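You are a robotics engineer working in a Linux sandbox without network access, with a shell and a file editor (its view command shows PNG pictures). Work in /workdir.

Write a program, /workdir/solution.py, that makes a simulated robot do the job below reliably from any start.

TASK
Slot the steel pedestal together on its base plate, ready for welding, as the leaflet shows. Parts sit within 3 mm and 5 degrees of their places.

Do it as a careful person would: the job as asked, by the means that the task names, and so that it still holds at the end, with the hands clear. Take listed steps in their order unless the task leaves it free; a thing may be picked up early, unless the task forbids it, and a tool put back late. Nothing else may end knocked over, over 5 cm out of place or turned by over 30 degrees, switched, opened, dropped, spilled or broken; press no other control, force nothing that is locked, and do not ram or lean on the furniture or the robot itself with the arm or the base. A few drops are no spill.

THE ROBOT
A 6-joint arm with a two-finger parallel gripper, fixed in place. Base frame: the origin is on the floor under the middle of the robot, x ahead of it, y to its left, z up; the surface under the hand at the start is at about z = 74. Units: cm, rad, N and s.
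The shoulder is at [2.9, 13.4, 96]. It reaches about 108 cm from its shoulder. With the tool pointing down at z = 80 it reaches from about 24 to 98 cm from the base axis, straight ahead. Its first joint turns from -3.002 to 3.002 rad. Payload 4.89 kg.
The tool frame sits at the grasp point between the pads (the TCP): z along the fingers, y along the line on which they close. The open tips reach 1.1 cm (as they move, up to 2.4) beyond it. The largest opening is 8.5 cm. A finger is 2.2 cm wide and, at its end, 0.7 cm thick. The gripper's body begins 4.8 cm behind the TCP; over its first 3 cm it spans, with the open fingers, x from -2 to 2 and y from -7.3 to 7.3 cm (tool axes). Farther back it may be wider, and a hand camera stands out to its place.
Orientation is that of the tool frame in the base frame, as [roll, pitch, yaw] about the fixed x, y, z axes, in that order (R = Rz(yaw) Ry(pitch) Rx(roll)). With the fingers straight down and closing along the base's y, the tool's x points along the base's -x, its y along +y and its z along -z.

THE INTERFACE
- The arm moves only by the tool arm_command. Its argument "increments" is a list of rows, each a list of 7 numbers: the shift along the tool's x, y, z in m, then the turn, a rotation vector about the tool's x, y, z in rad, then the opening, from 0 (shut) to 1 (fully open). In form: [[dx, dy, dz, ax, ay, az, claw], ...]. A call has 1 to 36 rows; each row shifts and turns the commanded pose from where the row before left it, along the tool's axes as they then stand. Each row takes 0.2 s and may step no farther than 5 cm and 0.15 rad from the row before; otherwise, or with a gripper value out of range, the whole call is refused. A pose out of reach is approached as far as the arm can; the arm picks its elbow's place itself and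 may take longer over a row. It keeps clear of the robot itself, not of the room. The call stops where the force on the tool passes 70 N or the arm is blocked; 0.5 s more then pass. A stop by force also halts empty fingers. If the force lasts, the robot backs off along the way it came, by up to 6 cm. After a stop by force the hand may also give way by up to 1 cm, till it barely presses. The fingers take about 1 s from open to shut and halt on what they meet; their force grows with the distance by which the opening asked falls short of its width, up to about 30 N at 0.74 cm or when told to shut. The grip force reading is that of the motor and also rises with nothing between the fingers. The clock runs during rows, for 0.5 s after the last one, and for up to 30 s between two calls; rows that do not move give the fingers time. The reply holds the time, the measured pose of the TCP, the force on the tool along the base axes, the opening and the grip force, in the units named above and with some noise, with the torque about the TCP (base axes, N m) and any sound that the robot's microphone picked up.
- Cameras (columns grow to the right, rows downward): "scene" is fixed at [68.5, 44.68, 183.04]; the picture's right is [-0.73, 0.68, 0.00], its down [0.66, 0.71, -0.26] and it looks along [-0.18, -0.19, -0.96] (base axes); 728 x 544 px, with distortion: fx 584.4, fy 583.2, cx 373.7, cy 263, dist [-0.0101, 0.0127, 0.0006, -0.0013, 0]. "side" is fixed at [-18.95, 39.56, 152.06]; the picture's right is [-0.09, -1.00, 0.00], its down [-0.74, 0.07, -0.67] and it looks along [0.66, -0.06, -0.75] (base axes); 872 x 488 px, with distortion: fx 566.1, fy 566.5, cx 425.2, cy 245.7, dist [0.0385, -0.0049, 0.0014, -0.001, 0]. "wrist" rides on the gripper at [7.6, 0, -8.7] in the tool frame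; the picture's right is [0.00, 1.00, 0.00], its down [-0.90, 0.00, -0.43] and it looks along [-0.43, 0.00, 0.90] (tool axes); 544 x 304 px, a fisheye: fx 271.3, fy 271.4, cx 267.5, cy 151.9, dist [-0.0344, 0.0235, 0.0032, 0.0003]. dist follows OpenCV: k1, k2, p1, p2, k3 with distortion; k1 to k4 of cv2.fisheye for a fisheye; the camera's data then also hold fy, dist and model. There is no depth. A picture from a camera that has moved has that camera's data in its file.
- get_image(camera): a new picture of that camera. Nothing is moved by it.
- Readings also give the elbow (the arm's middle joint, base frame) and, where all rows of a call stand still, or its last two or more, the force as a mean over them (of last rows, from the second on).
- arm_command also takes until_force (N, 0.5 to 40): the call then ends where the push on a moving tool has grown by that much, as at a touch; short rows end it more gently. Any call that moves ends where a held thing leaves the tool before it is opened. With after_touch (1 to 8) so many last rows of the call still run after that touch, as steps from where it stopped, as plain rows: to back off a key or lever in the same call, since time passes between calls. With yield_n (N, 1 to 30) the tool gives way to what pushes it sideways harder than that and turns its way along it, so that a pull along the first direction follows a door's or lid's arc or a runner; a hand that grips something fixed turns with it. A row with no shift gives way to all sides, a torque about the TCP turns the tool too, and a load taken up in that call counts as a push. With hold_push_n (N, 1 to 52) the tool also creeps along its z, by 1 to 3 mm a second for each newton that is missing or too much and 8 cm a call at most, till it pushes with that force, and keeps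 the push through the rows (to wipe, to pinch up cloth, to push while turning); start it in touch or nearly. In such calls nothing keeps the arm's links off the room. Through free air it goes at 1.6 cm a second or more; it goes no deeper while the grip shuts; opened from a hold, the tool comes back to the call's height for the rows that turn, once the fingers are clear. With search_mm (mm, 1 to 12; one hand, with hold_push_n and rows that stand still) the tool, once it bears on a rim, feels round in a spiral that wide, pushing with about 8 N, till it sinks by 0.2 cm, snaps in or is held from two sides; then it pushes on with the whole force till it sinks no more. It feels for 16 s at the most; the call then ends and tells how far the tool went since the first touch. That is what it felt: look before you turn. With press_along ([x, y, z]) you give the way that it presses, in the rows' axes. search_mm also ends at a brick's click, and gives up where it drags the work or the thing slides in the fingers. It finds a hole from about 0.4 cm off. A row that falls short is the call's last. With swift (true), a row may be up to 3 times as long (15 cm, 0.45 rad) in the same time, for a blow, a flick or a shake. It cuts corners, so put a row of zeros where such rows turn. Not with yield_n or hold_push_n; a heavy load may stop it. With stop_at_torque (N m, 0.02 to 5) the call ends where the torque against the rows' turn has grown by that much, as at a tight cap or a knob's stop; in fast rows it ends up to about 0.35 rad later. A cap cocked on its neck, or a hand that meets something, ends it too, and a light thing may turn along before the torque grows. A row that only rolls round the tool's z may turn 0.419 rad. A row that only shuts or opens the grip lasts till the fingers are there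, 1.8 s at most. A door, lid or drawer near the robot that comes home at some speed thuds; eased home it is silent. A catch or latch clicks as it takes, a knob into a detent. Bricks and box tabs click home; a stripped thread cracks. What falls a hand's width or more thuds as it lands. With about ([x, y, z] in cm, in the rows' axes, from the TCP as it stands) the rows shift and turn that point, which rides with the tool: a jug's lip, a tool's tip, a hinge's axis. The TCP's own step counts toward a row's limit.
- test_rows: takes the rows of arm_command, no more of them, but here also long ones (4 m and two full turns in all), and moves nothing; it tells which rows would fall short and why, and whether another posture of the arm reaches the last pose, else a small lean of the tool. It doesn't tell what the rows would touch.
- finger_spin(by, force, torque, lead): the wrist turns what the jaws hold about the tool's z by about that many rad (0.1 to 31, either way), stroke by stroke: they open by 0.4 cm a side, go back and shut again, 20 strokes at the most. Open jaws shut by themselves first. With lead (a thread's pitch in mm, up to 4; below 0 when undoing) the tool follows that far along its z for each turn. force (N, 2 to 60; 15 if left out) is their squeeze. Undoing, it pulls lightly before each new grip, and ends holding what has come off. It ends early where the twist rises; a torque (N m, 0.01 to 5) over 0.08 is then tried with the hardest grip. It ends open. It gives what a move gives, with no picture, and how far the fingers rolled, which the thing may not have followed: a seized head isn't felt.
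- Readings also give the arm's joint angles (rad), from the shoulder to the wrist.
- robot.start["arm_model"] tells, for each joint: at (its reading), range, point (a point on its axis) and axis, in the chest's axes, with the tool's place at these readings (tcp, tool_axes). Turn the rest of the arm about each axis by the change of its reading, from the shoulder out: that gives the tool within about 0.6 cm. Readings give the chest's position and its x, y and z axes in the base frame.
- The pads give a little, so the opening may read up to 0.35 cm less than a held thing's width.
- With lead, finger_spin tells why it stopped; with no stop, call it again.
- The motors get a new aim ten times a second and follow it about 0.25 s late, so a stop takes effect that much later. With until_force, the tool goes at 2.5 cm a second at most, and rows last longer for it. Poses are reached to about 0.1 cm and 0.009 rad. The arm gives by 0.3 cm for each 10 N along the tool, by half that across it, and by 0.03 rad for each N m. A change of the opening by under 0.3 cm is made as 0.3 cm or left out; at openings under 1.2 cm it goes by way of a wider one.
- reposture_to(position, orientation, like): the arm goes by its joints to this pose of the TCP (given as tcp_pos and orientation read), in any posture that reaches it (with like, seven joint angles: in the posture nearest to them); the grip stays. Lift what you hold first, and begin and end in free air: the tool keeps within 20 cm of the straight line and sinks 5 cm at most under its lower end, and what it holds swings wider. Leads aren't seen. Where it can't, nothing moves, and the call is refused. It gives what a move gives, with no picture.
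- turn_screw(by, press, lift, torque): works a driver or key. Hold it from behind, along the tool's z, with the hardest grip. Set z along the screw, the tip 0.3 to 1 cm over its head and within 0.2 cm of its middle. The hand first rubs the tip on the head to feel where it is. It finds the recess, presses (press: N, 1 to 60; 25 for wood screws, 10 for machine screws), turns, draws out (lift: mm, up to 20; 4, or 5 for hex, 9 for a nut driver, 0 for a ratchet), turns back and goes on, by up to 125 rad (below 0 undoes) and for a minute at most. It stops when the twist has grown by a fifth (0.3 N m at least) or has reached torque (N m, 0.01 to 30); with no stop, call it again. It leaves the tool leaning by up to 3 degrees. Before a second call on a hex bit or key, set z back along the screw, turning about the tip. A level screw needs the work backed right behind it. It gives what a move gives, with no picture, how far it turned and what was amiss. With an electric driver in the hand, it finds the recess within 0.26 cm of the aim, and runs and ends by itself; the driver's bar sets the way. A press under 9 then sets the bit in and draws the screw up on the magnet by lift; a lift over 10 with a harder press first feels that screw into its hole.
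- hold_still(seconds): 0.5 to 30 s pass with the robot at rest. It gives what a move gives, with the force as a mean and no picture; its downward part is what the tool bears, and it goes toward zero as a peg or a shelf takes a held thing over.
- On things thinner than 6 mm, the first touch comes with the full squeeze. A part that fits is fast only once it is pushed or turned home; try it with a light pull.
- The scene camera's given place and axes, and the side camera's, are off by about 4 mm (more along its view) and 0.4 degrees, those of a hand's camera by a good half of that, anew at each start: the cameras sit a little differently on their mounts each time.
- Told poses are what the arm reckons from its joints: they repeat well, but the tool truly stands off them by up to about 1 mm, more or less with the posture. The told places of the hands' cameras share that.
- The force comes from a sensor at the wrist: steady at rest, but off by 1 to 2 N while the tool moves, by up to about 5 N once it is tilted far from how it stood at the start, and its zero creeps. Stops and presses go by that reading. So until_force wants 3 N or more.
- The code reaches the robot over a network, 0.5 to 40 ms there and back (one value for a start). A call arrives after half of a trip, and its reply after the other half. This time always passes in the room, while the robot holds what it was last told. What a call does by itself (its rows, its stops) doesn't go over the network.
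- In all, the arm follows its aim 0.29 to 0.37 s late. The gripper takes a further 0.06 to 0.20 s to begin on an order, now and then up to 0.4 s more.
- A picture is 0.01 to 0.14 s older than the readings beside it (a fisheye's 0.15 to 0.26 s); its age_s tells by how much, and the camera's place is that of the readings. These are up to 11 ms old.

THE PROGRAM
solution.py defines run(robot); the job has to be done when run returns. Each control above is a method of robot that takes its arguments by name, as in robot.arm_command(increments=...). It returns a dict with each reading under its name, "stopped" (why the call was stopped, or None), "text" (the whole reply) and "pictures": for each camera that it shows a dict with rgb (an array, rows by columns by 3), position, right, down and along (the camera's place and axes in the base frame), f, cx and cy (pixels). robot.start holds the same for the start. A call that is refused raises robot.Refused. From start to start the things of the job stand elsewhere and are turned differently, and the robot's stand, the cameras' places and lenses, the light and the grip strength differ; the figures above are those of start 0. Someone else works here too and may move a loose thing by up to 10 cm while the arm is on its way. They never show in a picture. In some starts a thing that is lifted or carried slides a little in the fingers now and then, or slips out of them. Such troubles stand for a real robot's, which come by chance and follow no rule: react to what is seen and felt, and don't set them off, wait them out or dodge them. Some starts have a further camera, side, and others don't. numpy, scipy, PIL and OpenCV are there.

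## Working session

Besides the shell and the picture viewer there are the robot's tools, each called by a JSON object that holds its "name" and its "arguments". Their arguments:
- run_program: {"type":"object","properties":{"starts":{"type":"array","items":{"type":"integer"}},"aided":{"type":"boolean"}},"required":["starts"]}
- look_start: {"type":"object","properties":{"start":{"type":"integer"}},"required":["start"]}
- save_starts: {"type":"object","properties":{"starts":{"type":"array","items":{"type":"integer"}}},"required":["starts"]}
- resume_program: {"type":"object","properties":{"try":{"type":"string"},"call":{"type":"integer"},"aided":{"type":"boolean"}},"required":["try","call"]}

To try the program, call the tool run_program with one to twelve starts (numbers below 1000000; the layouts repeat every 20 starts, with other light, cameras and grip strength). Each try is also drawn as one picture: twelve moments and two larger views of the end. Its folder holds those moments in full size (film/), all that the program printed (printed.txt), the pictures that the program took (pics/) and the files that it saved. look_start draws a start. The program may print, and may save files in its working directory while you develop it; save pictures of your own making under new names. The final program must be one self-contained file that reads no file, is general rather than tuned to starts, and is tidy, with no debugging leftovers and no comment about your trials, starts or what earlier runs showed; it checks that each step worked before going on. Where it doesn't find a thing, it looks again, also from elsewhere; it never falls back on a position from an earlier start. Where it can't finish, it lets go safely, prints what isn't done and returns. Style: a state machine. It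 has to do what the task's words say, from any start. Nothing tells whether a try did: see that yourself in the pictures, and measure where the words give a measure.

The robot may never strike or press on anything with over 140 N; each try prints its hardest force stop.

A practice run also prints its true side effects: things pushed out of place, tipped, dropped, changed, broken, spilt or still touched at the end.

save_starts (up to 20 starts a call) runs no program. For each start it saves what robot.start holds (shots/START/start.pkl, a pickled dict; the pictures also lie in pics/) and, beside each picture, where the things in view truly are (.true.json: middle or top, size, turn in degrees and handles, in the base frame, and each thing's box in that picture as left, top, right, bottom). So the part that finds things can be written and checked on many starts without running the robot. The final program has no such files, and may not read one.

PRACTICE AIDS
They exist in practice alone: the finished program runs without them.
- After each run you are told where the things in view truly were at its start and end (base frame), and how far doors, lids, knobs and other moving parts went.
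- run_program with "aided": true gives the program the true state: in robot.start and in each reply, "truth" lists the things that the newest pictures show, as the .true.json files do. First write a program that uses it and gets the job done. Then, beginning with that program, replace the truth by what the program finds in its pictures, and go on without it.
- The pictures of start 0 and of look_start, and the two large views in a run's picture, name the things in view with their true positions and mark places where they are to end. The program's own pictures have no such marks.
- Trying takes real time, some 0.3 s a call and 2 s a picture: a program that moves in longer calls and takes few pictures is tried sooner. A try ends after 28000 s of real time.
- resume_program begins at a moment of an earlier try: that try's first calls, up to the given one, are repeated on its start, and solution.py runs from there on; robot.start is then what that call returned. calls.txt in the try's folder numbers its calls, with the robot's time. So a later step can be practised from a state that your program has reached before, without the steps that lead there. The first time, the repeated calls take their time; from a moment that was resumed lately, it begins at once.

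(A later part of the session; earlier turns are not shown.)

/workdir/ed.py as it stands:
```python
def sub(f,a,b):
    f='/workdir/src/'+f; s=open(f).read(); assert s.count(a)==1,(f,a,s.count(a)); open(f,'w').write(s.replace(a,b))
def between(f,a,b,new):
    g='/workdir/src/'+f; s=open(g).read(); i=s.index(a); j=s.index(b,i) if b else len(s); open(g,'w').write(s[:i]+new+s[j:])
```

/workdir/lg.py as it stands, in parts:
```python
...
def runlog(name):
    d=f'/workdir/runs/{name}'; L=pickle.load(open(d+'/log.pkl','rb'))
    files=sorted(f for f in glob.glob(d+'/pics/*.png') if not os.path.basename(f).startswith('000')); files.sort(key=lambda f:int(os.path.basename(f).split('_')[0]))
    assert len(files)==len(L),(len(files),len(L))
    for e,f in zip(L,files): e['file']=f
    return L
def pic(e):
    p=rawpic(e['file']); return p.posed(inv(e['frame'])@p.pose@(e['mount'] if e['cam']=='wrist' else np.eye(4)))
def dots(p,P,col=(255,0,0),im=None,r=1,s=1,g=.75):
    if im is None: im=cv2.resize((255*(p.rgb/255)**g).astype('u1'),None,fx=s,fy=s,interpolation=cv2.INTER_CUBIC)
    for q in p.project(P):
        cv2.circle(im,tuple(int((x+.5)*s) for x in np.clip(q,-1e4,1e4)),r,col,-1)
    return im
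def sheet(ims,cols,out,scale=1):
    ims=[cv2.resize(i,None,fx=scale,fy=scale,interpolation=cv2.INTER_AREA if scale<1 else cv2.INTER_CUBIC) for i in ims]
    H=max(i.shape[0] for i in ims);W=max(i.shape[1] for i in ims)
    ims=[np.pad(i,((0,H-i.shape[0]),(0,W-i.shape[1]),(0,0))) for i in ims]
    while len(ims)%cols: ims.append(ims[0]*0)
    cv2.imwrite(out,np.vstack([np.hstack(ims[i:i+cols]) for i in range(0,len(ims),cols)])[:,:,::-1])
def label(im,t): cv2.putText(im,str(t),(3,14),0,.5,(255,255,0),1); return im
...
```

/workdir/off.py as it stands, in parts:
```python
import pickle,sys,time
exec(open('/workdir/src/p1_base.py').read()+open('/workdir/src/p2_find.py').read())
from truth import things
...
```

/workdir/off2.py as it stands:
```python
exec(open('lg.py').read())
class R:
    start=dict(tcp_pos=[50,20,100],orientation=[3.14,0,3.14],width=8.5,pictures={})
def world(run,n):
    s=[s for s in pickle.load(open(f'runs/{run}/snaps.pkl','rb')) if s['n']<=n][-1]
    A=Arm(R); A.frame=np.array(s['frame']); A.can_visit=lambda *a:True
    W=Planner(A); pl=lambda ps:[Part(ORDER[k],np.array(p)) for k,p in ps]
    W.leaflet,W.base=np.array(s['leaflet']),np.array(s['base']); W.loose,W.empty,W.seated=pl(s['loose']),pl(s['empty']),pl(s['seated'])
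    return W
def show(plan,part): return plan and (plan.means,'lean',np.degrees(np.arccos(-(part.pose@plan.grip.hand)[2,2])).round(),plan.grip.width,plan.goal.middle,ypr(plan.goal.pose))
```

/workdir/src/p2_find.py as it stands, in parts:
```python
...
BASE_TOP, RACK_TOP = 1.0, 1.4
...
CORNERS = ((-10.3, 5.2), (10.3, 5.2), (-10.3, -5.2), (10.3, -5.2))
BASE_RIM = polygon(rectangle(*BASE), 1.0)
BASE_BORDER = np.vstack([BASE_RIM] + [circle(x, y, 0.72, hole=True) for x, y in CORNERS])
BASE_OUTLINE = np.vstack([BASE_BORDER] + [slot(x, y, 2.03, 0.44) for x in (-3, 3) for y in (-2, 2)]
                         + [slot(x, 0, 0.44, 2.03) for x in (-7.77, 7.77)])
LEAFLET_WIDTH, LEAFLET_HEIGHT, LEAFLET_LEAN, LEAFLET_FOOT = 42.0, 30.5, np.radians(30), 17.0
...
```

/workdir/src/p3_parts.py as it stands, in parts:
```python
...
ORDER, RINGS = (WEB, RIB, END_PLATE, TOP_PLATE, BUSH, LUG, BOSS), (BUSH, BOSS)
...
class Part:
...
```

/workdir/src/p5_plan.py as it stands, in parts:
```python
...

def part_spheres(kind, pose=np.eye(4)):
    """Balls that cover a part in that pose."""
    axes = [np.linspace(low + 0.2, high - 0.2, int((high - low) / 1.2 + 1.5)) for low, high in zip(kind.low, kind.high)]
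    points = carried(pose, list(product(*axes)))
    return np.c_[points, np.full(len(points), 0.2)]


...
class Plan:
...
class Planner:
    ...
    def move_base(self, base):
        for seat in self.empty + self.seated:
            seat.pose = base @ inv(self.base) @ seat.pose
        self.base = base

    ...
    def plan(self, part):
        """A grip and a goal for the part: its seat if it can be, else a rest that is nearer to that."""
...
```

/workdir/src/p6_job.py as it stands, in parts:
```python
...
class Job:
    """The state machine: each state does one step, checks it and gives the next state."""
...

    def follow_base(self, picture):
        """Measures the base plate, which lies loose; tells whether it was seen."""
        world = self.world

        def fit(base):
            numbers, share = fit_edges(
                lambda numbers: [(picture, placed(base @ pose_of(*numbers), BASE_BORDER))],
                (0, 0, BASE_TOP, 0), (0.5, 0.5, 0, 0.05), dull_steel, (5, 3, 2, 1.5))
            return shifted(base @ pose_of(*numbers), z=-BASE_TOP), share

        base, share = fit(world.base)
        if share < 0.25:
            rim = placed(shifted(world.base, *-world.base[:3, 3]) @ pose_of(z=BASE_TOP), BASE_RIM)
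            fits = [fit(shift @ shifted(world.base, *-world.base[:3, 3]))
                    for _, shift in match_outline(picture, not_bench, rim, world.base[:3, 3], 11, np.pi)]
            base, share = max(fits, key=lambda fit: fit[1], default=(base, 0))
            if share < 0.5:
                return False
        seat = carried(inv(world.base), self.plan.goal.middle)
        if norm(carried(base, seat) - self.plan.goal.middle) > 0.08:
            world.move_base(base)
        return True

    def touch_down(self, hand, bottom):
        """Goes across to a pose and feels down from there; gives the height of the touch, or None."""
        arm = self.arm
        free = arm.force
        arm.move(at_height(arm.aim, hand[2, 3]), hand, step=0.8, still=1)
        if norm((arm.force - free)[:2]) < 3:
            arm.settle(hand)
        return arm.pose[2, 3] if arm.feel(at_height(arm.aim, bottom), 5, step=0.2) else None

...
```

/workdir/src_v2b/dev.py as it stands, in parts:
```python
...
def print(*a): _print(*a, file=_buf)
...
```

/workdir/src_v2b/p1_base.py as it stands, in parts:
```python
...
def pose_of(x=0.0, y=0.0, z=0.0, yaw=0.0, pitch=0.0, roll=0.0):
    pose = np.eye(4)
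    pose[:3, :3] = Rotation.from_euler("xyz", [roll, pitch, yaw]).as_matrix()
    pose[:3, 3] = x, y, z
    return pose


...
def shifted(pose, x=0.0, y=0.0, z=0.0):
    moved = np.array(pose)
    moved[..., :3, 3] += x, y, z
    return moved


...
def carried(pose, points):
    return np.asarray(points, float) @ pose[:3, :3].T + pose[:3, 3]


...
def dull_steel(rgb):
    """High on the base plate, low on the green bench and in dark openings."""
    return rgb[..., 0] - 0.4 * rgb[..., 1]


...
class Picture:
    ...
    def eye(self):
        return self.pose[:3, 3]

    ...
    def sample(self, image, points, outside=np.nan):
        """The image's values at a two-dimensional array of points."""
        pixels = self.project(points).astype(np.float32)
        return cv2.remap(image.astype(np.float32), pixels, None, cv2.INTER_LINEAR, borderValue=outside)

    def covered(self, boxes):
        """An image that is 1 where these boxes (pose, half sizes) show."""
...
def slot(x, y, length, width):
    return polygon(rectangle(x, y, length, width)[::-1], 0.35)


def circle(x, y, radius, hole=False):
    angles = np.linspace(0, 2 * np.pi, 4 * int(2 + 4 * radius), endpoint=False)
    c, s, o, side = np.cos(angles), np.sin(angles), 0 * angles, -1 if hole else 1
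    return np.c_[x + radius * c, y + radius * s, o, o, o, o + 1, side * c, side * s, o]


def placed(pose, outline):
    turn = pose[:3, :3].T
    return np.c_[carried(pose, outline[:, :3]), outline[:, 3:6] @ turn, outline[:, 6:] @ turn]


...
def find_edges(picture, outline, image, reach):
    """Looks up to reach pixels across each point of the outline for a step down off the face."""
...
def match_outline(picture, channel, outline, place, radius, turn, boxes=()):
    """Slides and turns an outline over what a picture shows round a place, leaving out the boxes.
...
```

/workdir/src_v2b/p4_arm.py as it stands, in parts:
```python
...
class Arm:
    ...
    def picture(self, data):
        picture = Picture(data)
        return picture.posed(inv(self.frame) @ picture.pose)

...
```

```bash
cd /workdir && python3 sm.py 019_start2[89] 019_start3[01] | cut -c1-200 | head -30; sed -n 1,140p runs/019_start21/full.txt | grep -v "sightings\|== scan\|== exam" | cut -c1-170
```

```text
##### 019_start28 w1 w1(sl0.28) r1 r1 r1 p1 p1 p4[0.16,0.01] b1 b1 l1(sl0.37) l1 b1 b1 b1 b1 | scans 6 exam 12 base ['([0.0, -0.01], -0.0)'] maxF 3.4 left []
  233 trouble: stopped in row 4: the held thing left the tool; the commanded pose is now the mea
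  239   found wide bush [48.19, 9.81, 1.22] [65.9, -0.0, 90.0] err [0.69, -0.39, 0.07] tilt 90
  240   plan  lean 45 w 2.5 to [24.5, -0.5, 2.65] roll 0.0
  256   found wide bush [24.64, -0.43, 2.65] [2.9, 0.0, -180.0] err [-0.15, 0.04, -0.06] tilt 180
  257   plan  lean 45 w 2.5 to [24.5, 4.5, 2.62] roll 90.0
  273   found wide bush [24.39, 4.54, 2.62] [-44.9, -0.0, 90.0] err [0.03, -0.05, 0.07] tilt 90
  274   plan  lean 45 w 2.5 to [24.5, -0.5, 2.65] roll 0.0
  290   found wide bush [24.54, -0.48, 2.65] [3.5, -0.0, 0.0] err [-0.05, 0.09, -0.06] tilt 0
  291   plan  lean 0 w 2.5 to [2.6, -0.04, 6.85] roll 0.0
##### 019_start29 w2 w2 r1 r1 r1 p1 p1 p1 b1 b1 l2 l1 b1 b1 b1 b1 | scans 8 exam 6 base ['([0.01, 0.0], -0.1)'] maxF 11.9 left []
##### 019_start30 w1 w1 r1 r1 r1 p1 p1 p3[0.16,0.04] b1 b1 l1 l1 b1 b3[0.01,-0.09] b1 b1 | scans 5 exam 10 base ['([0.01, -0.01], 0.0)'] maxF 5.9 left []
  153 trouble: stopped in row 6: the held thing left the tool; the commanded pose is now the mea
  159   found cross rib [24.27, 10.54, 2.62] [-173.3, 0.0, 90.0] err [-0.01, -0.02, 0.09] tilt 90
  160   plan  lean 0 w 5 to [26.5, -9.2, 3.1] roll 90.0
  176   found cross rib [26.54, -9.29, 3.1] [-179.9, 0.0, 90.0] err [-0.08, -0.07, 0.01] tilt 90
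  177   plan scoop lean 90 w 0.4 to [-5.5, -0.0, 3.5] roll 0.0
  234 trouble: stopped in row 5: the held thing left the tool; the commanded pose is now the mea
  245   found end plate [-32.87, -4.95, 3.37] [-0.2, -0.0, 0.0] err [-0.0, -0.08, 0.04] tilt 0
  246   plan  lean 0 w 0.4 to [7.77, 0.0, 3.05] roll 0.0
##### 019_start31 w1 w1 r1(sl0.41) r1 r1 p1 p1 p3[0.16,-0.01] b1 b1 l1 l1(sl0.91) b1 b1 b1 b1 | scans 8 exam 9 base ['([0.03, -0.02], -0.1)'] maxF 12.4 left []
  304 trouble: stopped in row 6: the held thing left the tool; the commanded pose is now the mea
  315   found lifting lug [-30.54, -10.29, 1.6] [-177.9, 0.0, 90.0] err [0.14, 0.01, -0.11] tilt 90
  316   plan  lean 0 w 3.8 to [-18.1, -10.0, 1.6] roll 90.0
  332   found lifting lug [-18.12, -10.0, 1.6] [89.5, -0.0, 90.0] err [0.1, -0.07, -0.11] tilt 90
  333   plan scoop lean 90 w 0.4 to [7.03, -0.03, 7.9] roll 0.0
== survey  call 0 t=0.0 w=8.51
     find_fixture ([46.0, 43.0, 0.0], [-45.0, 0.0, 0.0], 0.9)
   [3] pic wrist tcp [0.02, -7.97, 35.98] 
   [4] pic scene tcp [0.02, -7.97, 35.98] 
   [5] pic side tcp [0.02, -7.97, 35.98] 
     find_leaflet ([-16.2, 17.8, 0.0], [-14.0, 0.0, 0.0], 0.62)
== calibrate  call 5 t=9.8 w=8.51
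   [7] pic wrist tcp [0.03, -4.44, 17.47] 
     fit_edges ([0.091, -0.521, 1.364, 0.0, 0.0, -0.0, 0.0, 0.0, 0.0, 0.0], 0.89)
     fit_edges ([0.066, -0.498, 1.387, -0.0, 0.0, -0.0, 0.0, 0.0, 0.0, 0.0], 0.97)
   [9] pic wrist tcp [-3.05, -0.49, 14.71] 
   [11] pic wrist tcp [-0.47, -0.49, 9.35] 
   [13] pic wrist tcp [-12.94, -2.01, 11.19] 
   [15] pic wrist tcp [13.08, -1.9, 11.18] 
   [17] pic wrist tcp [3.15, -1.07, 14.79] 
   [19] pic wrist tcp [0.65, -0.58, 9.38] 
   [21] pic wrist tcp [0.08, -0.62, 8.52] 
     find_bias [-0.043, -0.052, 0.0]
   [24] t=42.3 4 at [0.08, -0.56, 3.44] F [0.0, -0.5, 0.9] M [0.06, -0.02, 0.0] w 0.0 | r 17: F
     fit_edges ([-0.039, 0.064, 1.072, -0.0, -0.049, 0.339, 0.524, 0.001, 0.005, -0.001], 0.94)
   [27] pic wrist tcp [23.99, 0.11, 18.09] 
   [29] pic wrist tcp [14.68, 5.69, 13.53] 
   [31] pic wrist tcp [16.43, 4.79, 13.51] 
   [33] pic wrist tcp [18.26, 5.66, 13.51] 
     find ('corner boss', [16.5, 7.1, 0.7], 'corner boss [16.23, 7.57, 1.25] ypr [1.8, 0.0, 0.0]', 'TRUE-exp [-0.14, 0.08, -0.12] at [16.09, 7.65, 1.13] yaw -129.0 tilt 0
   [35] pic wrist tcp [23.95, -17.92, 18.04] 
   [37] pic wrist tcp [30.7, -20.23, 13.42] 
   [39] pic wrist tcp [32.5, -21.03, 13.52] 
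   [41] pic wrist tcp [34.28, -20.15, 13.55] 
     find ('corner boss', [32.6, -18.7, 0.7], 'corner boss [32.78, -18.58, 1.25] ypr [-2.0, 0.0, 0.0]', 'TRUE-exp [-0.14, 0.07, -0.12] at [32.64, -18.51, 1.13] yaw 64.0 t
   [43] pic wrist tcp [45.96, 0.11, 18.11] 
   [45] pic wrist tcp [46.09, -6.87, 13.54] 
   [47] pic wrist tcp [47.88, -7.64, 13.59] 
   [49] pic wrist tcp [49.69, -6.85, 13.55] 
     find ('corner boss', [48.0, -5.4, 0.7], 'corner boss [48.08, -5.34, 1.25] ypr [-0.6, 0.0, 0.0]', 'TRUE-exp [-0.1, 0.2, -0.12] at [47.98, -5.14, 1.13] yaw 17.0 tilt 0
   [51] pic wrist tcp [38.57, 11.92, 13.57] 
   [53] pic wrist tcp [40.43, 11.07, 13.56] 
   [55] pic wrist tcp [42.23, 11.95, 13.55] 
     find ('wide bush', [40.4, 13.4, 0.7], 'wide bush [40.26, 14.13, 1.25] ypr [3.6, 0.0, 0.0]', 'TRUE-exp [-0.06, 0.1, -0.12] at [40.2, 14.23, 1.13] yaw 63.0 tilt 0')
   [57] pic wrist tcp [45.93, -17.92, 18.1] 
   [59] pic wrist tcp [23.98, 16.14, 18.11] 
   [61] pic wrist tcp [10.16, 15.35, 21.65] 
   [63] pic wrist tcp [15.04, 16.91, 13.5] 
   [65] pic wrist tcp [16.85, 17.76, 13.52] 
     find ('corner boss', [15.0, 19.2, 0.7], 'corner boss [14.7, 19.49, 1.25] ypr [-0.0, -0.0, 0.0]', 'TRUE-exp [-0.17, 0.04, -0.12] at [14.53, 19.53, 1.13] yaw -121.0 ti
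   [67] pic wrist tcp [34.66, 18.55, 13.49] 
   [69] pic wrist tcp [36.48, 17.68, 13.53] 
   [71] pic wrist tcp [38.23, 18.53, 13.54] 
     find ('wide bush', [36.4, 20.0, 0.7], 'wide bush [36.78, 20.3, 1.25] ypr [-0.8, 0.0, 0.0]', 'TRUE-exp [-0.12, 0.15, -0.12] at [36.66, 20.45, 1.13] yaw -49.0 tilt 0')
     plan ('long web [-28.0, 2.0, 3.7] ypr [0.0, 0.0, 0.0]', ('', 'pick', '[-28.0, 2.0, 5.6] lean 0 twist -75', 'w', 0.4, 'tips', [0.0, 0.0, -3.2], 'to', 'long web [0.0, 
== approach long web call 72 t=118.2 w=8.51
   [74] pic wrist tcp [-27.99, 1.96, 10.06] TRUE-exp [-0.1, 0.05, -0.07] at [-28.1, 2.05, 3.63] yaw -45.0 tilt 0
     fit_edges ([-0.027, 0.005, -0.0, 0.001, -0.0, -0.0], 0.87)
== grasp long web call 74 t=126.2 w=1.94
   [76] t=129.6 5 at [-28.02, 1.95, 5.54] F [0.5, 0.2, 0.7] M [-0.02, 0.05, 0.01] w 1.94 | None
== carry long web call 78 t=132.8 w=0.42
   [80] pic wrist tcp [-0.01, 1.97, 9.24] TRUE-exp [-0.21, 0.02, -0.06] at [-0.17, 1.99, 7.33] yaw -45.0 tilt 0
     fit_edges ([-0.268, 0.014, 1.0, -0.002], 0.4)
     move_base ([-0.27, 0.01], -0.1)
== insert long web call 80 t=136.2 w=0.42
   [85] t=144.8 5 at [0.28, 2.65, 6.05] F [0.8, -0.4, -1.4] M [0.05, 0.11, -0.01] w 0.42 | r 19: F
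   [87] t=147.7 5 at [-0.25, 2.02, 6.04] F [0.2, 0.0, -1.8] M [-0.01, 0.03, 0.01] w 0.42 | r 5: F
   [92] t=154.4 5 at [-0.45, 1.99, 6.05] F [0.7, -0.5, -2.4] M [0.05, 0.08, 0.0] w 0.42 | r 9: F
   [95] t=159.0 5 at [-0.32, 1.81, 6.06] F [0.4, -0.2, -1.7] M [0.03, 0.04, 0.0] w 0.42 | r 9: F
   [98] t=162.8 5 at [-0.39, 2.17, 6.84] F [1.3, -0.1, -2.0] M [0.05, 0.19, -0.01] w 0.42 | r 5: F
   [103] t=169.6 5 at [-0.25, 2.0, 6.82] F [0.6, 0.6, -1.7] M [-0.08, 0.06, 0.01] w 0.42 | r 9: F
   [108] t=176.2 5 at [-0.38, 2.03, 6.83] F [0.9, -0.7, -2.1] M [0.09, 0.1, 0.0] w 0.42 | r 9: F
   [110] t=180.0 5 at [-0.35, 2.16, 6.83] F [0.5, -0.3, -1.8] M [0.05, 0.07, 0.02] w 0.42 | r 9: F
   [115] t=186.8 5 at [-0.31, 1.88, 6.83] F [0.7, 0.1, -1.5] M [-0.02, 0.12, 0.01] w 0.42 | r 9: F
   [117] t=190.5 5 at [-0.21, 2.16, 6.85] F [0.3, -0.4, -2.1] M [0.05, 0.05, 0.01] w 0.42 | r 9: F
   [119] t=194.4 5 at [-0.01, 2.02, 6.71] F [1.1, -0.3, -2.1] M [0.02, 0.14, 0.01] w 0.42 | r 10: F
   [120] t=196.6 14 at [-0.02, 2.01, 5.91] F [0.6, -0.6, 0.4] M [-0.07, 0.1, 0.02] w 0.42 | r 9: F
     PROBE long web True off [0.27, -0.0, 0.76] touches 10 slide -0.0
== release long web call 120 t=196.6 w=0.42
   [121] t=198.2  at [-0.02, 2.01, 5.91] F [0.8, 0.0, 0.7] M [-0.01, 0.1, 0.0] w 1.29 | None
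   [122] t=199.6  at [-0.05, 2.02, 9.95] F [0.8, 0.4, 0.3] M [-0.07, 0.09, -0.03] w 1.29 | None
== inspect  call 122 t=199.6 w=1.29
   [124] pic wrist tcp [-0.05, 2.04, 13.93] TRUE-exp [0.16, 0.04, -0.07] at [-0.1, 2.06, 3.23] yaw -45.0 tilt 0
     fit_edges ([0.264, 0.008, -0.0, 0.0, 0.0, -0.0], 0.86)
     plan ('long web [-28.0, 7.0, 3.7] ypr [0.0, 0.0, 0.0]', ('', 'pick', '[-28.0, 7.0, 5.6] lean 0 twist -76', 'w', 0.4, 'tips', [0.0, 0.0, -3.2], 'to', 'long web [-0.27
== approach long web call 125 t=200.8 w=1.29
   [127] pic wrist tcp [-28.06, 7.09, 10.07] TRUE-exp [-0.11, -0.0, -0.07] at [-28.11, 7.0, 3.63] yaw -45.0 tilt 0
     fit_edges ([-0.02, -0.001, -0.0, -0.001, -0.0, 0.0], 0.85)
== grasp long web call 127 t=204.8 w=1.86
   [131] t=210.3 5 at [-27.99, 6.92, 5.64] F [1.2, -0.8, 0.9] M [0.12, 0.16, 0.0] w 1.86 | None
== carry long web call 133 t=213.2 w=0.42
   [135] pic wrist tcp [-0.35, -2.13, 9.34] TRUE-exp [-0.09, 0.01, -0.06] at [-0.46, -2.12, 7.33] yaw -45.0 tilt 0
     fit_edges ([-0.526, -0.022, 1.0, 0.001], 0.43)
     move_base ([-0.79, -0.01], -0.0)
== insert long web call 135 t=216.9 w=0.42
   [138] t=223.5 5 at [-0.16, -2.64, 6.16] F [0.3, -0.1, -2.7] M [0.0, 0.05, 0.01] w 0.42 | r 19: F
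   [140] t=226.3 5 at [-0.81, -2.02, 6.14] F [-0.3, -0.7, -2.1] M [0.08, -0.05, 0.01] w 0.42 | r 5: F
   [142] t=230.0 5 at [-0.62, -1.94, 6.13] F [-0.1, -0.9, -1.8] M [0.11, -0.04, 0.0] w 0.42 | r 9: F
   [144] t=233.8 5 at [-0.8, -1.82, 6.16] F [0.2, 0.1, -1.4] M [-0.01, 0.03, 0.02] w 0.42 | r 9: F
   [146] t=237.5 5 at [-0.7, -2.15, 6.14] F [0.5, -0.9, -2.2] M [0.11, 0.05, -0.02] w 0.42 | r 9: F
   [151] t=244.2 5 at [-1.02, -2.01, 6.13] F [0.3, -0.4, -1.7] M [0.04, 0.03, 0.0] w 0.42 | r 9: F
   [155] t=249.8 5 at [-0.86, -2.15, 6.16] F [0.5, 0.3, -1.8] M [-0.05, 0.05, 0.0] w 0.42 | r 9: F
   [157] t=253.6 5 at [-0.97, -1.83, 6.14] F [0.1, 0.1, -1.3] M [-0.02, -0.01, 0.01] w 0.42 | r 9: F
   [162] t=260.3 5 at [-0.58, -2.05, 6.13] F [0.7, -0.3, -2.2] M [0.04, 0.1, 0.0] w 0.42 | r 9: F
   [167] t=267.1 5 at [-0.68, -1.78, 6.14] F [1.1, 0.2, -1.8] M [-0.03, 0.15, 0.0] w 0.42 | r 9: F
   [172] t=273.8 5 at [-0.74, -2.33, 6.16] F [0.2, -0.2, -2.1] M [0.03, 0.02, 0.01] w 0.42 | r 9: F
   [175] t=278.6 5 at [-1.03, -2.14, 6.16] F [0.7, 0.3, -2.3] M [-0.03, 0.08, -0.01] w 0.42 | r 9: F
   [177] t=282.2 5 at [-0.53, -2.27, 6.15] F [1.1, -0.3, -2.0] M [0.04, 0.15, -0.01] w 0.42 | r 9: F
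   [181] t=287.9 5 at [-0.96, -2.27, 6.12] F [0.6, -0.9, -2.3] M [0.1, 0.08, -0.01] w 0.42 | r 9: F
   [183] t=291.6 5 at [-0.86, -1.97, 6.15] F [1.2, -0.5, -1.8] M [0.07, 0.15, 0.0] w 0.42 | r 9: F
   [185] t=295.3 5 at [-0.5, -1.82, 6.17] F [0.4, -0.5, -1.5] M [0.07, 0.04, 0.01] w 0.42 | r 9: F
   [189] t=301.1 5 at [-0.92, -1.73, 6.16] F [0.4, 0.1, -1.7] M [-0.02, 0.03, 0.0] w 0.42 | r 9: F
   [191] t=304.8 5 at [-0.41, -1.95, 6.17] F [1.0, -1.0, -2.0] M [0.12, 0.13, -0.01] w 0.42 | r 9: F
   [196] t=311.6 5 at [-0.46, -2.12, 6.15] F [-0.1, -0.2, -2.7] M [0.02, -0.02, 0.0] w 0.42 | r 9: F
   [199] t=316.3 5 at [-1.11, -1.89, 6.12] F [0.8, -0.5, -1.8] M [0.06, 0.09, 0.0] w 0.42 | r 9: F
   [204] t=322.9 5 at [-0.76, -1.66, 6.14] F [0.8, -0.3, -1.3] M [0.02, 0.11, 0.0] w 0.42 | r 9: F
   [209] t=329.5 5 at [-0.67, -1.98, 6.18] F [0.7, -0.5, -1.7] M [0.05, 0.07, 0.02] w 0.42 | r 8: F
   [214] t=336.1 5 at [-1.18, -2.12, 6.14] F [0.2, -0.5, -1.5] M [0.03, 0.04, 0.0] w 0.42 | r 8: F
   [219] t=342.7 5 at [-0.56, -1.69, 6.16] F [0.6, -0.4, -2.2] M [0.05, 0.06, 0.01] w 0.42 | r 9: F
   [224] t=349.5 5 at [-1.02, -1.72, 6.14] F [0.5, -0.7, -1.9] M [0.07, 0.07, 0.0] w 0.42 | r 9: F
     PROBE long web False off [-0.23, 0.29, 0.89] touches 24 slide 0.01
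== put_aside long web call 225 t=351.4 w=0.42
== carry long web call 226 t=351.4 w=0.42
== set_down long web call 227 t=355.0 w=0.42
```

```bash
cd /workdir && cat > q14.py <<'E'
exec(open('off2.py').read())
ims=[]
for run,ns in (('019_start21',(80,135)),('019_start24',None),('019_start22',None)):
    L=runlog(run); es=[e for e in L if e['state']=='carry'][:2]
    for e in es:
        p=pic(e); O=placed(pose_of(z=1),BASE_BORDER)
        im=dots(p,O[:,:3],s=1.6,g=1)
        spots,normals,found,inside=find_edges(p,O,dull_steel(p.rgb),5)
        for q in spots[found]: cv2.circle(im,tuple(int((x+.5)*1.6) for x in q),1,(0,0,255),-1)
        ims.append(label(im,run+str(e['n'])))
sheet(ims,2,'v/a.png')
E
python3 q14.py
```

```text
(no output)
```

View /workdir/v/a.png

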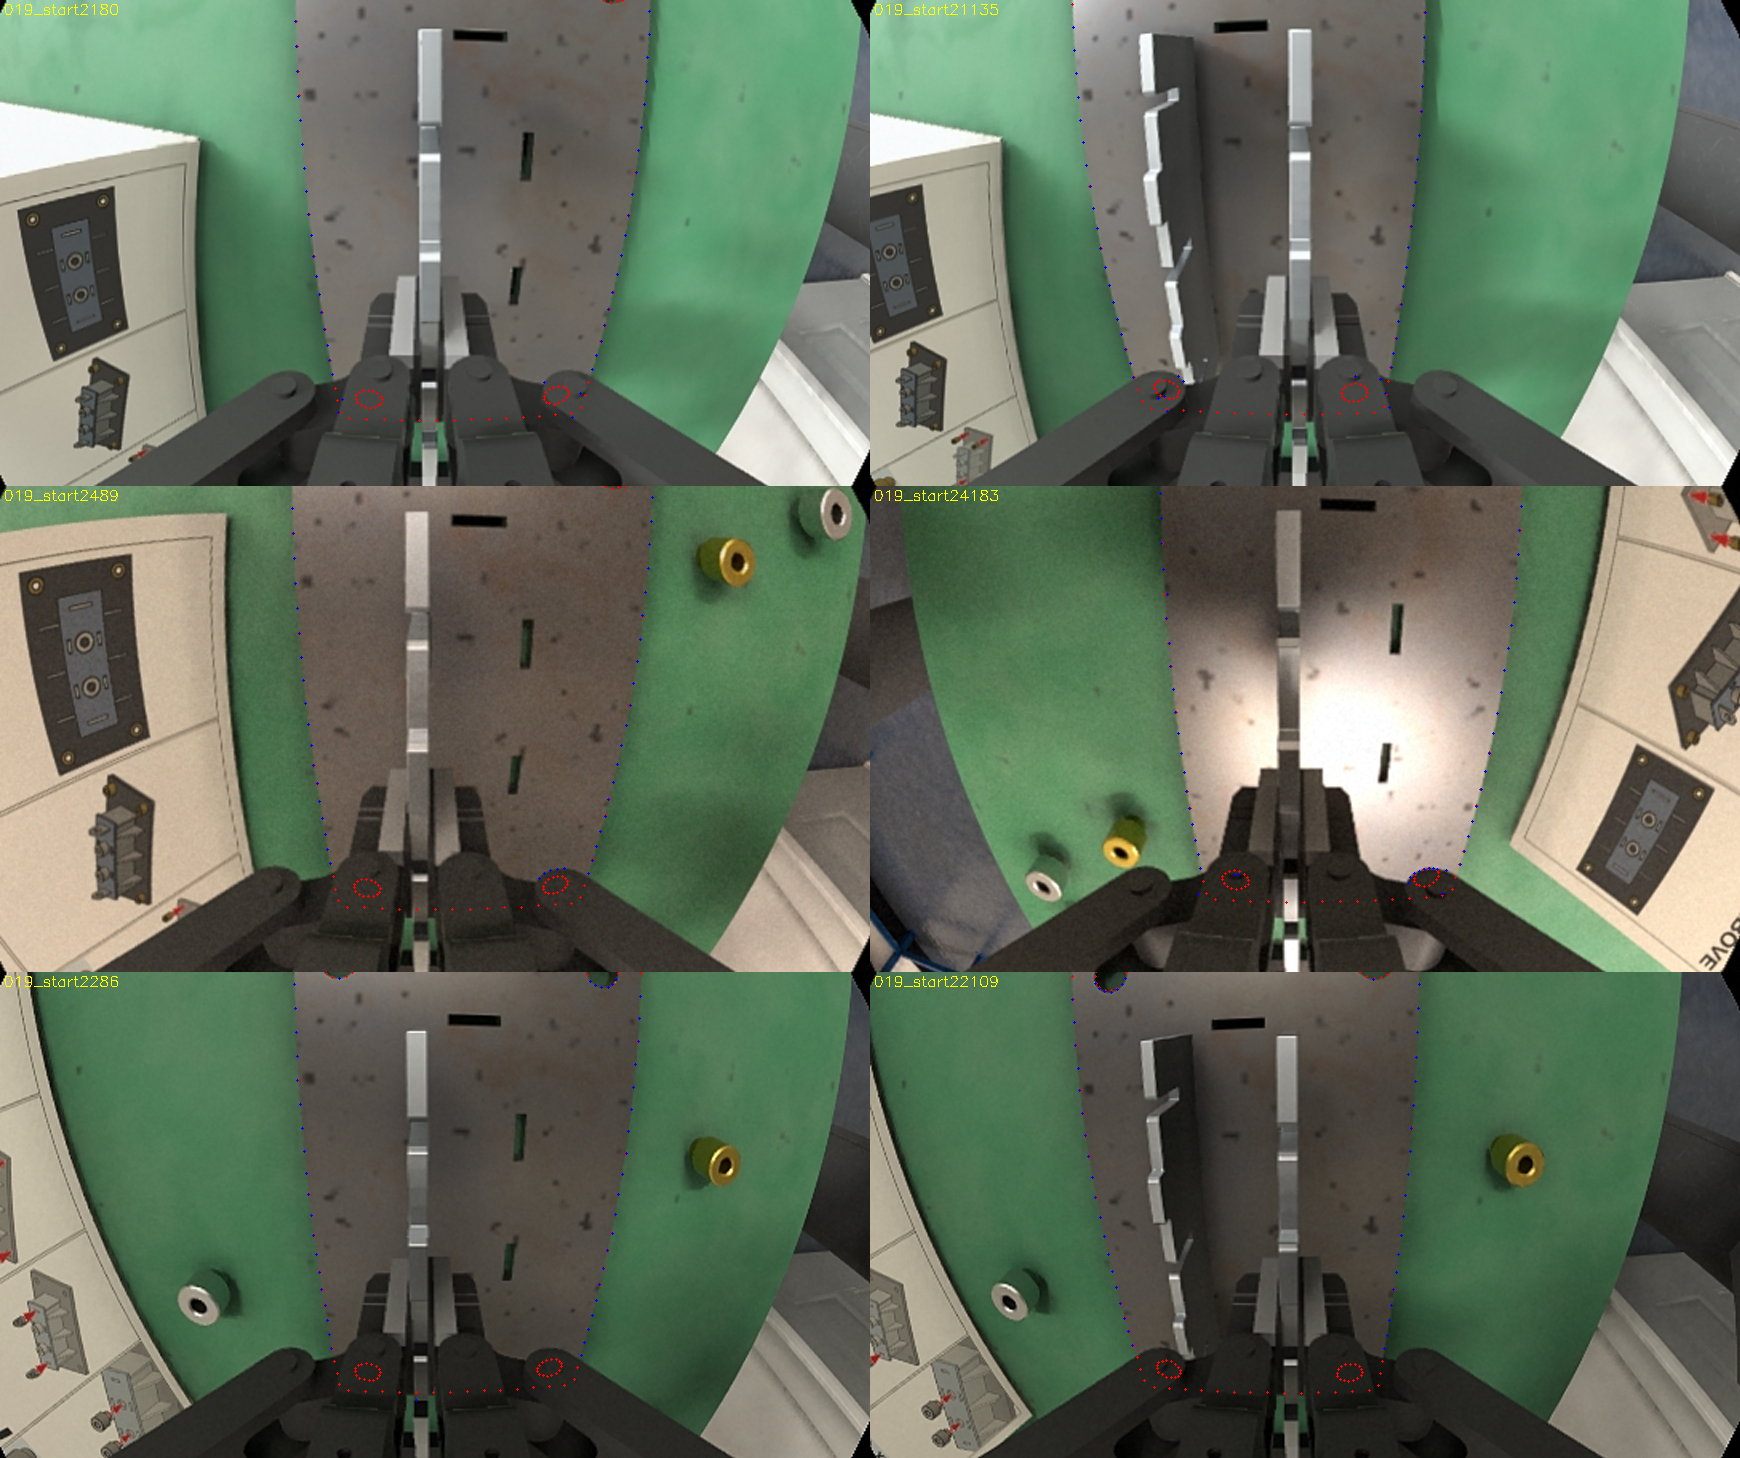

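```bash
cd /workdir && cat > q14.py <<'E'
exec(open('off2.py').read())
ims=[]
L=runlog('019_start22'); es=[e for e in L if e['state']=='carry']
for i in (2,3,5,6,7,8,10,11,12,13,14,15):
    e=es[i]; p=pic(e); O=placed(pose_of(z=1),BASE_BORDER)
    im=dots(p,O[:,:3],s=1.1,g=1)
    spots,normals,found,inside=find_edges(p,O,dull_steel(p.rgb),5)
    for q in spots[found]: cv2.circle(im,tuple(int((x+.5)*1.1) for x in q),1,(0,0,255),-1)
    ims.append(label(im,e['kind']))
sheet(ims,3,'v/a.png')
E
python3 q14.py; grep -h move_base runs/019_start{20,22,23,25,26,27,28,29,30,31}/full.txt | tr -d ' \n' | sed 's/move_base/ /g'
```

```text
 ([-0.16,-0.01],0.2) ([0.02,-0.02],-0.0) ([0.14,0.0],-0.1) ([0.0,0.01],-0.0) ([0.25,-0.02],-0.2) ([0.01,-0.01],-0.0) ([0.14,-0.03],0.2) ([0.02,-0.02],0.0) ([0.21,0.03],0.0) ([0.03,0.02],-0.1) ([-0.01,-0.05],-0.1) ([0.04,-0.08],0.2) ([-0.02,0.03],0.1) ([-0.18,0.01],-0.1) ([0.01,-0.01],-0.0) ([-0.15,-0.03],-0.1) ([0.0,-0.01],-0.0) ([-0.11,-0.01],-0.0) ([0.01,-0.11],0.6) ([0.01,0.0],-0.1) ([-0.13,0.01],0.0) ([0.01,-0.01],0.0) ([-0.12,0.0],-0.1) ([0.03,-0.02],-0.1)
```

View /workdir/v/a.png

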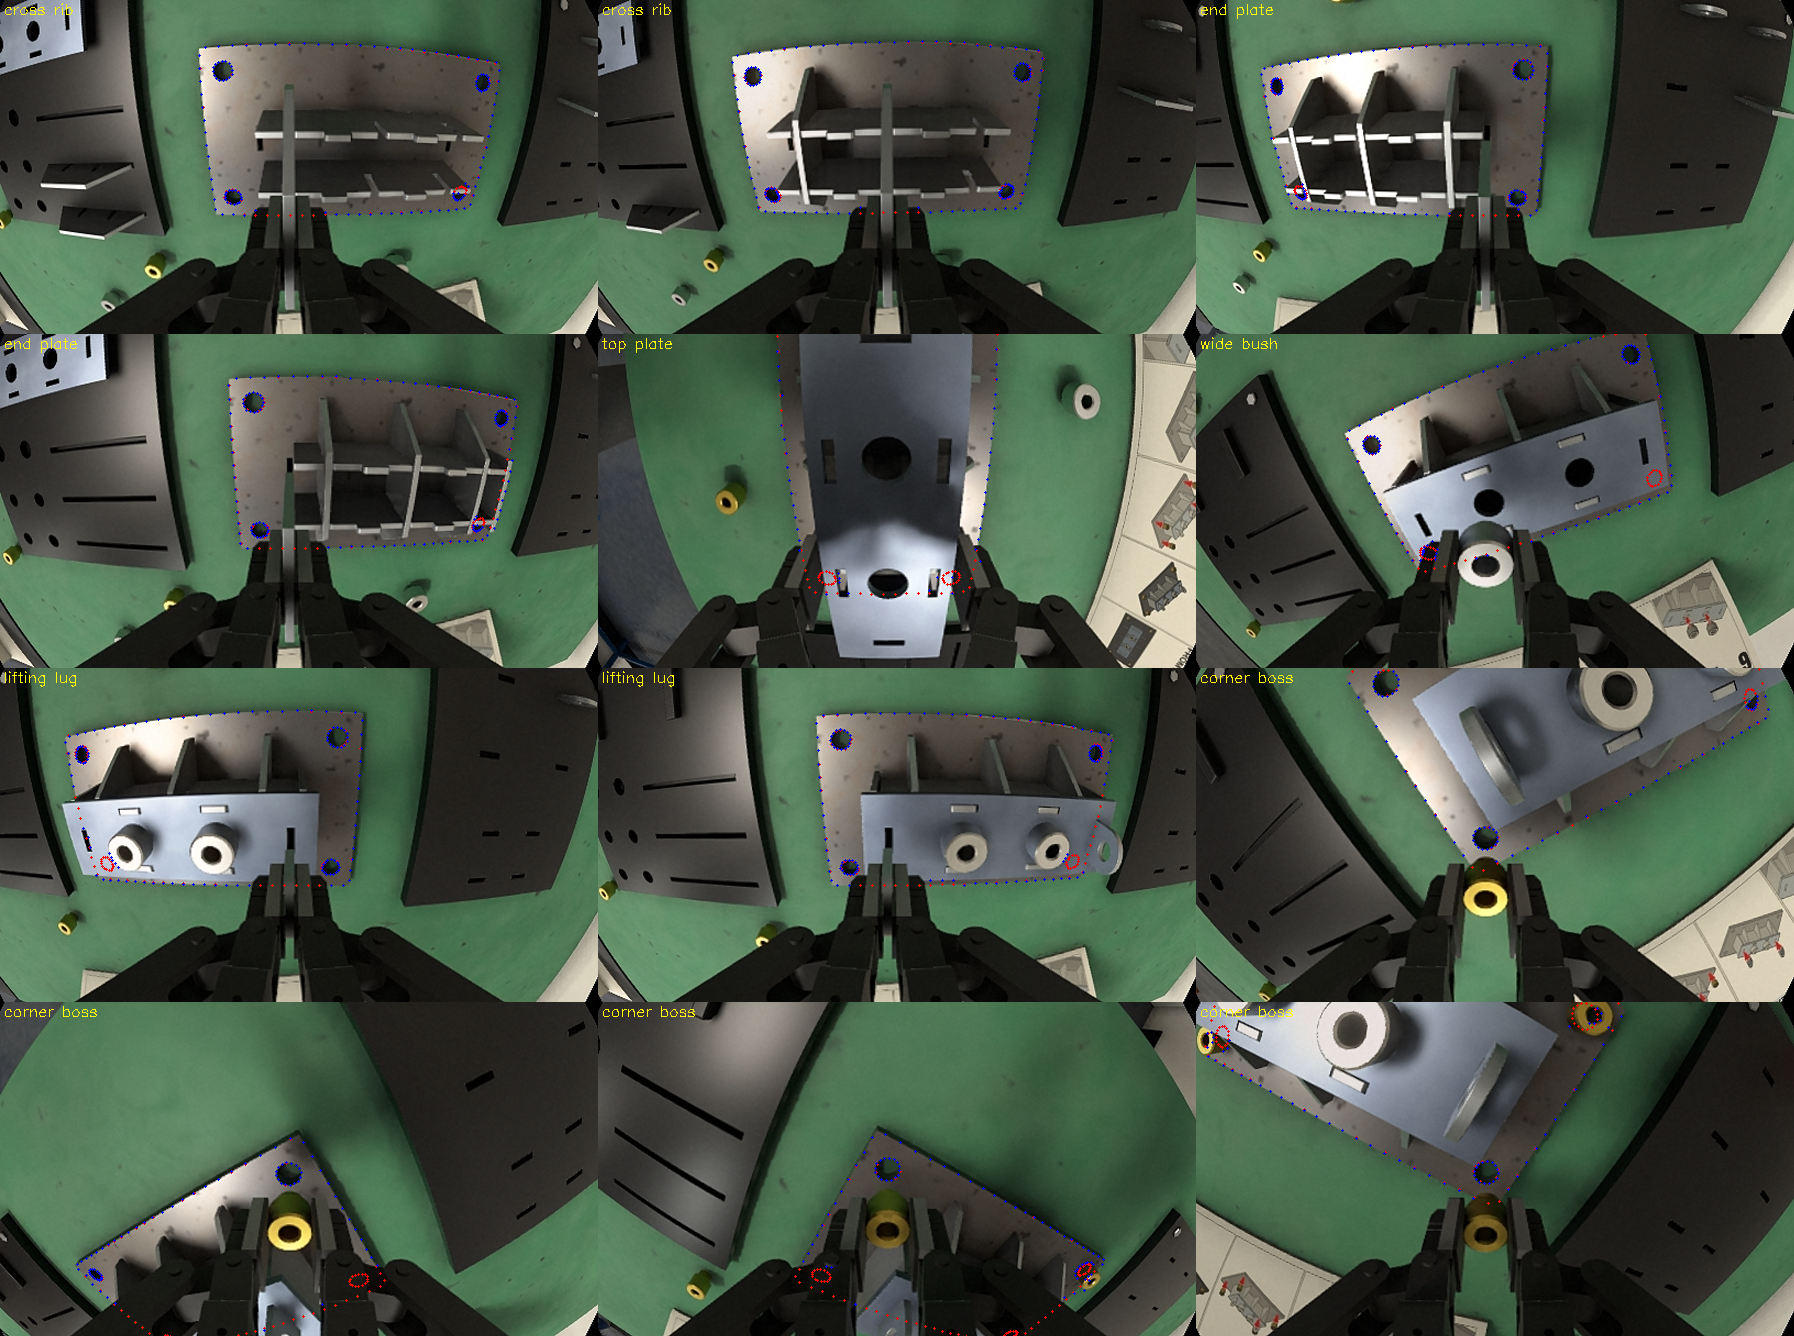

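```bash
cd /workdir && cat > e1.py <<'E'
from ed import *
sub('p2_find.py','''BASE_BORDER = np.vstack([BASE_RIM] + [circle(x, y, 0.72, hole=True) for x, y in CORNERS])
BASE_OUTLINE = np.vstack([BASE_BORDER] + [slot(x, y, 2.03, 0.44) for x in (-3, 3) for y in (-2, 2)]
''','''BASE_OUTLINE = np.vstack([BASE_RIM] + [circle(x, y, 0.72, hole=True) for x, y in CORNERS]
                         + [slot(x, y, 2.03, 0.44) for x in (-3, 3) for y in (-2, 2)]
''')
sub('p5_plan.py','''def part_spheres(''','''def hand_boxes(hand, opening):
    """What the wrist camera sees of the hand: its links and its fingers."""
    return [(hand @ pose_of(z=-5), np.array([2, 7.3, 3])), (hand, np.array([1.1, opening / 2 + 1.2, 2.4]))]


def part_spheres(''')
between('p6_job.py','    def follow_base(','    def touch_down(','''    def follow_base(self, picture):
        """Measures the base plate, which lies loose, past the hand and the parts; tells whether it was seen."""
        arm, world = self.arm, self.world
        parts = world.seated + [Part(self.part.kind, arm.pose @ self.held)]
        hidden = picture.covered(hand_boxes(arm.pose, arm.width) + [part.box for part in parts])

        def fit(base):
            top = shifted(base, z=BASE_TOP)
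            outline = BASE_OUTLINE[picture.sample(hidden, carried(top, [BASE_OUTLINE[:, :3]]), 1)[0] == 0]
            numbers, share = fit_edges(lambda numbers: [(picture, placed(top @ pose_of(*numbers), outline))],
                                       np.zeros(4), (0.5, 0.5, 0, 0.05), dull_steel, (5, 3, 2, 1.5))
            return base @ pose_of(*numbers), share

        base, share = fit(world.base)
        if share < 0.5:
            centred = shifted(world.base, *-world.base[:3, 3])
            rim = placed(shifted(centred, z=BASE_TOP), BASE_RIM)
            shifts = match_outline(picture, not_bench, rim, world.base[:3, 3], 11, np.pi)
            base, share = max((fit(shift @ centred) for _, shift in shifts), key=lambda fit: fit[1], default=(base, 0))
        seat = carried(inv(world.base), self.plan.goal.middle)
        if share >= 0.5 and norm(carried(base, seat) - self.plan.goal.middle) > 0.08:
            world.move_base(base)
        return share >= 0.5

''')
E
python3 e1.py; cat > q15.py <<'E'
exec(open('off2.py').read())
import collections
from multiprocessing import Pool
def one(run):
    out=[]
    for e in runlog(run):
        if e['state']!='carry' or e['held'] is None: continue
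        W=world(run,e['n']); W.move_base(np.eye(4))
        J=Job.__new__(Job); J.world=W
        class A: pose=e['tcp']; width=e['width']
        J.arm=A; k=[k for k in ORDER if k.name==e['kind']][0]; J.part=Part(k,e['part']); J.held=e['held']; J.plan=Plan(None,Part(k,e['tcp']@e['held']))
        global fit_edges; rec=[]
        def fe(*a): r=FE(*a); rec.append(r); return r
        fit_edges=fe; J.follow_base(pic(e)); out.append((k.name,*rec[0][0],rec[0][1],run,e['n']))
    return out
FE=fit_edges
S=collections.defaultdict(list)
for o in Pool(2).map(one,[os.path.basename(r) for r in sorted(glob.glob('runs/019_*'))]):
    for r in o: S[r[0]].append(r[1:])
for k,v in S.items():
    a=np.array([r[:5] for r in v]); print(k,len(a),'max',abs(a[:,[0,1,3]]).max(0),'sd',a[:,[0,1,3]].std(0),'share',np.percentile(a[:,4],[0,5,50]),v[abs(a[:,:2]).max(1).argmax()][5:])
E
python3 q15.py
```

```text
long web 37 max [0.063 0.038 0.002] sd [0.023 0.02  0.001] share [0.909 0.945 1.   ] ('019_start21', 80)
cross rib 33 max [0.132 0.105 0.009] sd [0.027 0.024 0.003] share [0.893 0.966 0.992] ('019_start25', 127)
end plate 22 max [0.045 0.07  0.008] sd [0.019 0.024 0.002] share [0.932 0.966 0.989] ('019_start27', 198)
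top plate 11 max [0.    0.045 0.005] sd [0.    0.019 0.002] share [0.85  0.875 0.9  ] ('019_start25', 260)
wide bush 22 max [0.041 0.064 0.004] sd [0.016 0.02  0.001] share [0.935 0.964 0.989] ('019_start29', 262)
lifting lug 22 max [0.035 0.058 0.003] sd [0.018 0.019 0.001] share [0.911 0.931 0.988] ('019_start31', 384)
corner boss 44 max [0.065 0.086 0.005] sd [0.02  0.03  0.002] share [0.889 0.967 1.   ] ('019_start25', 441)
```

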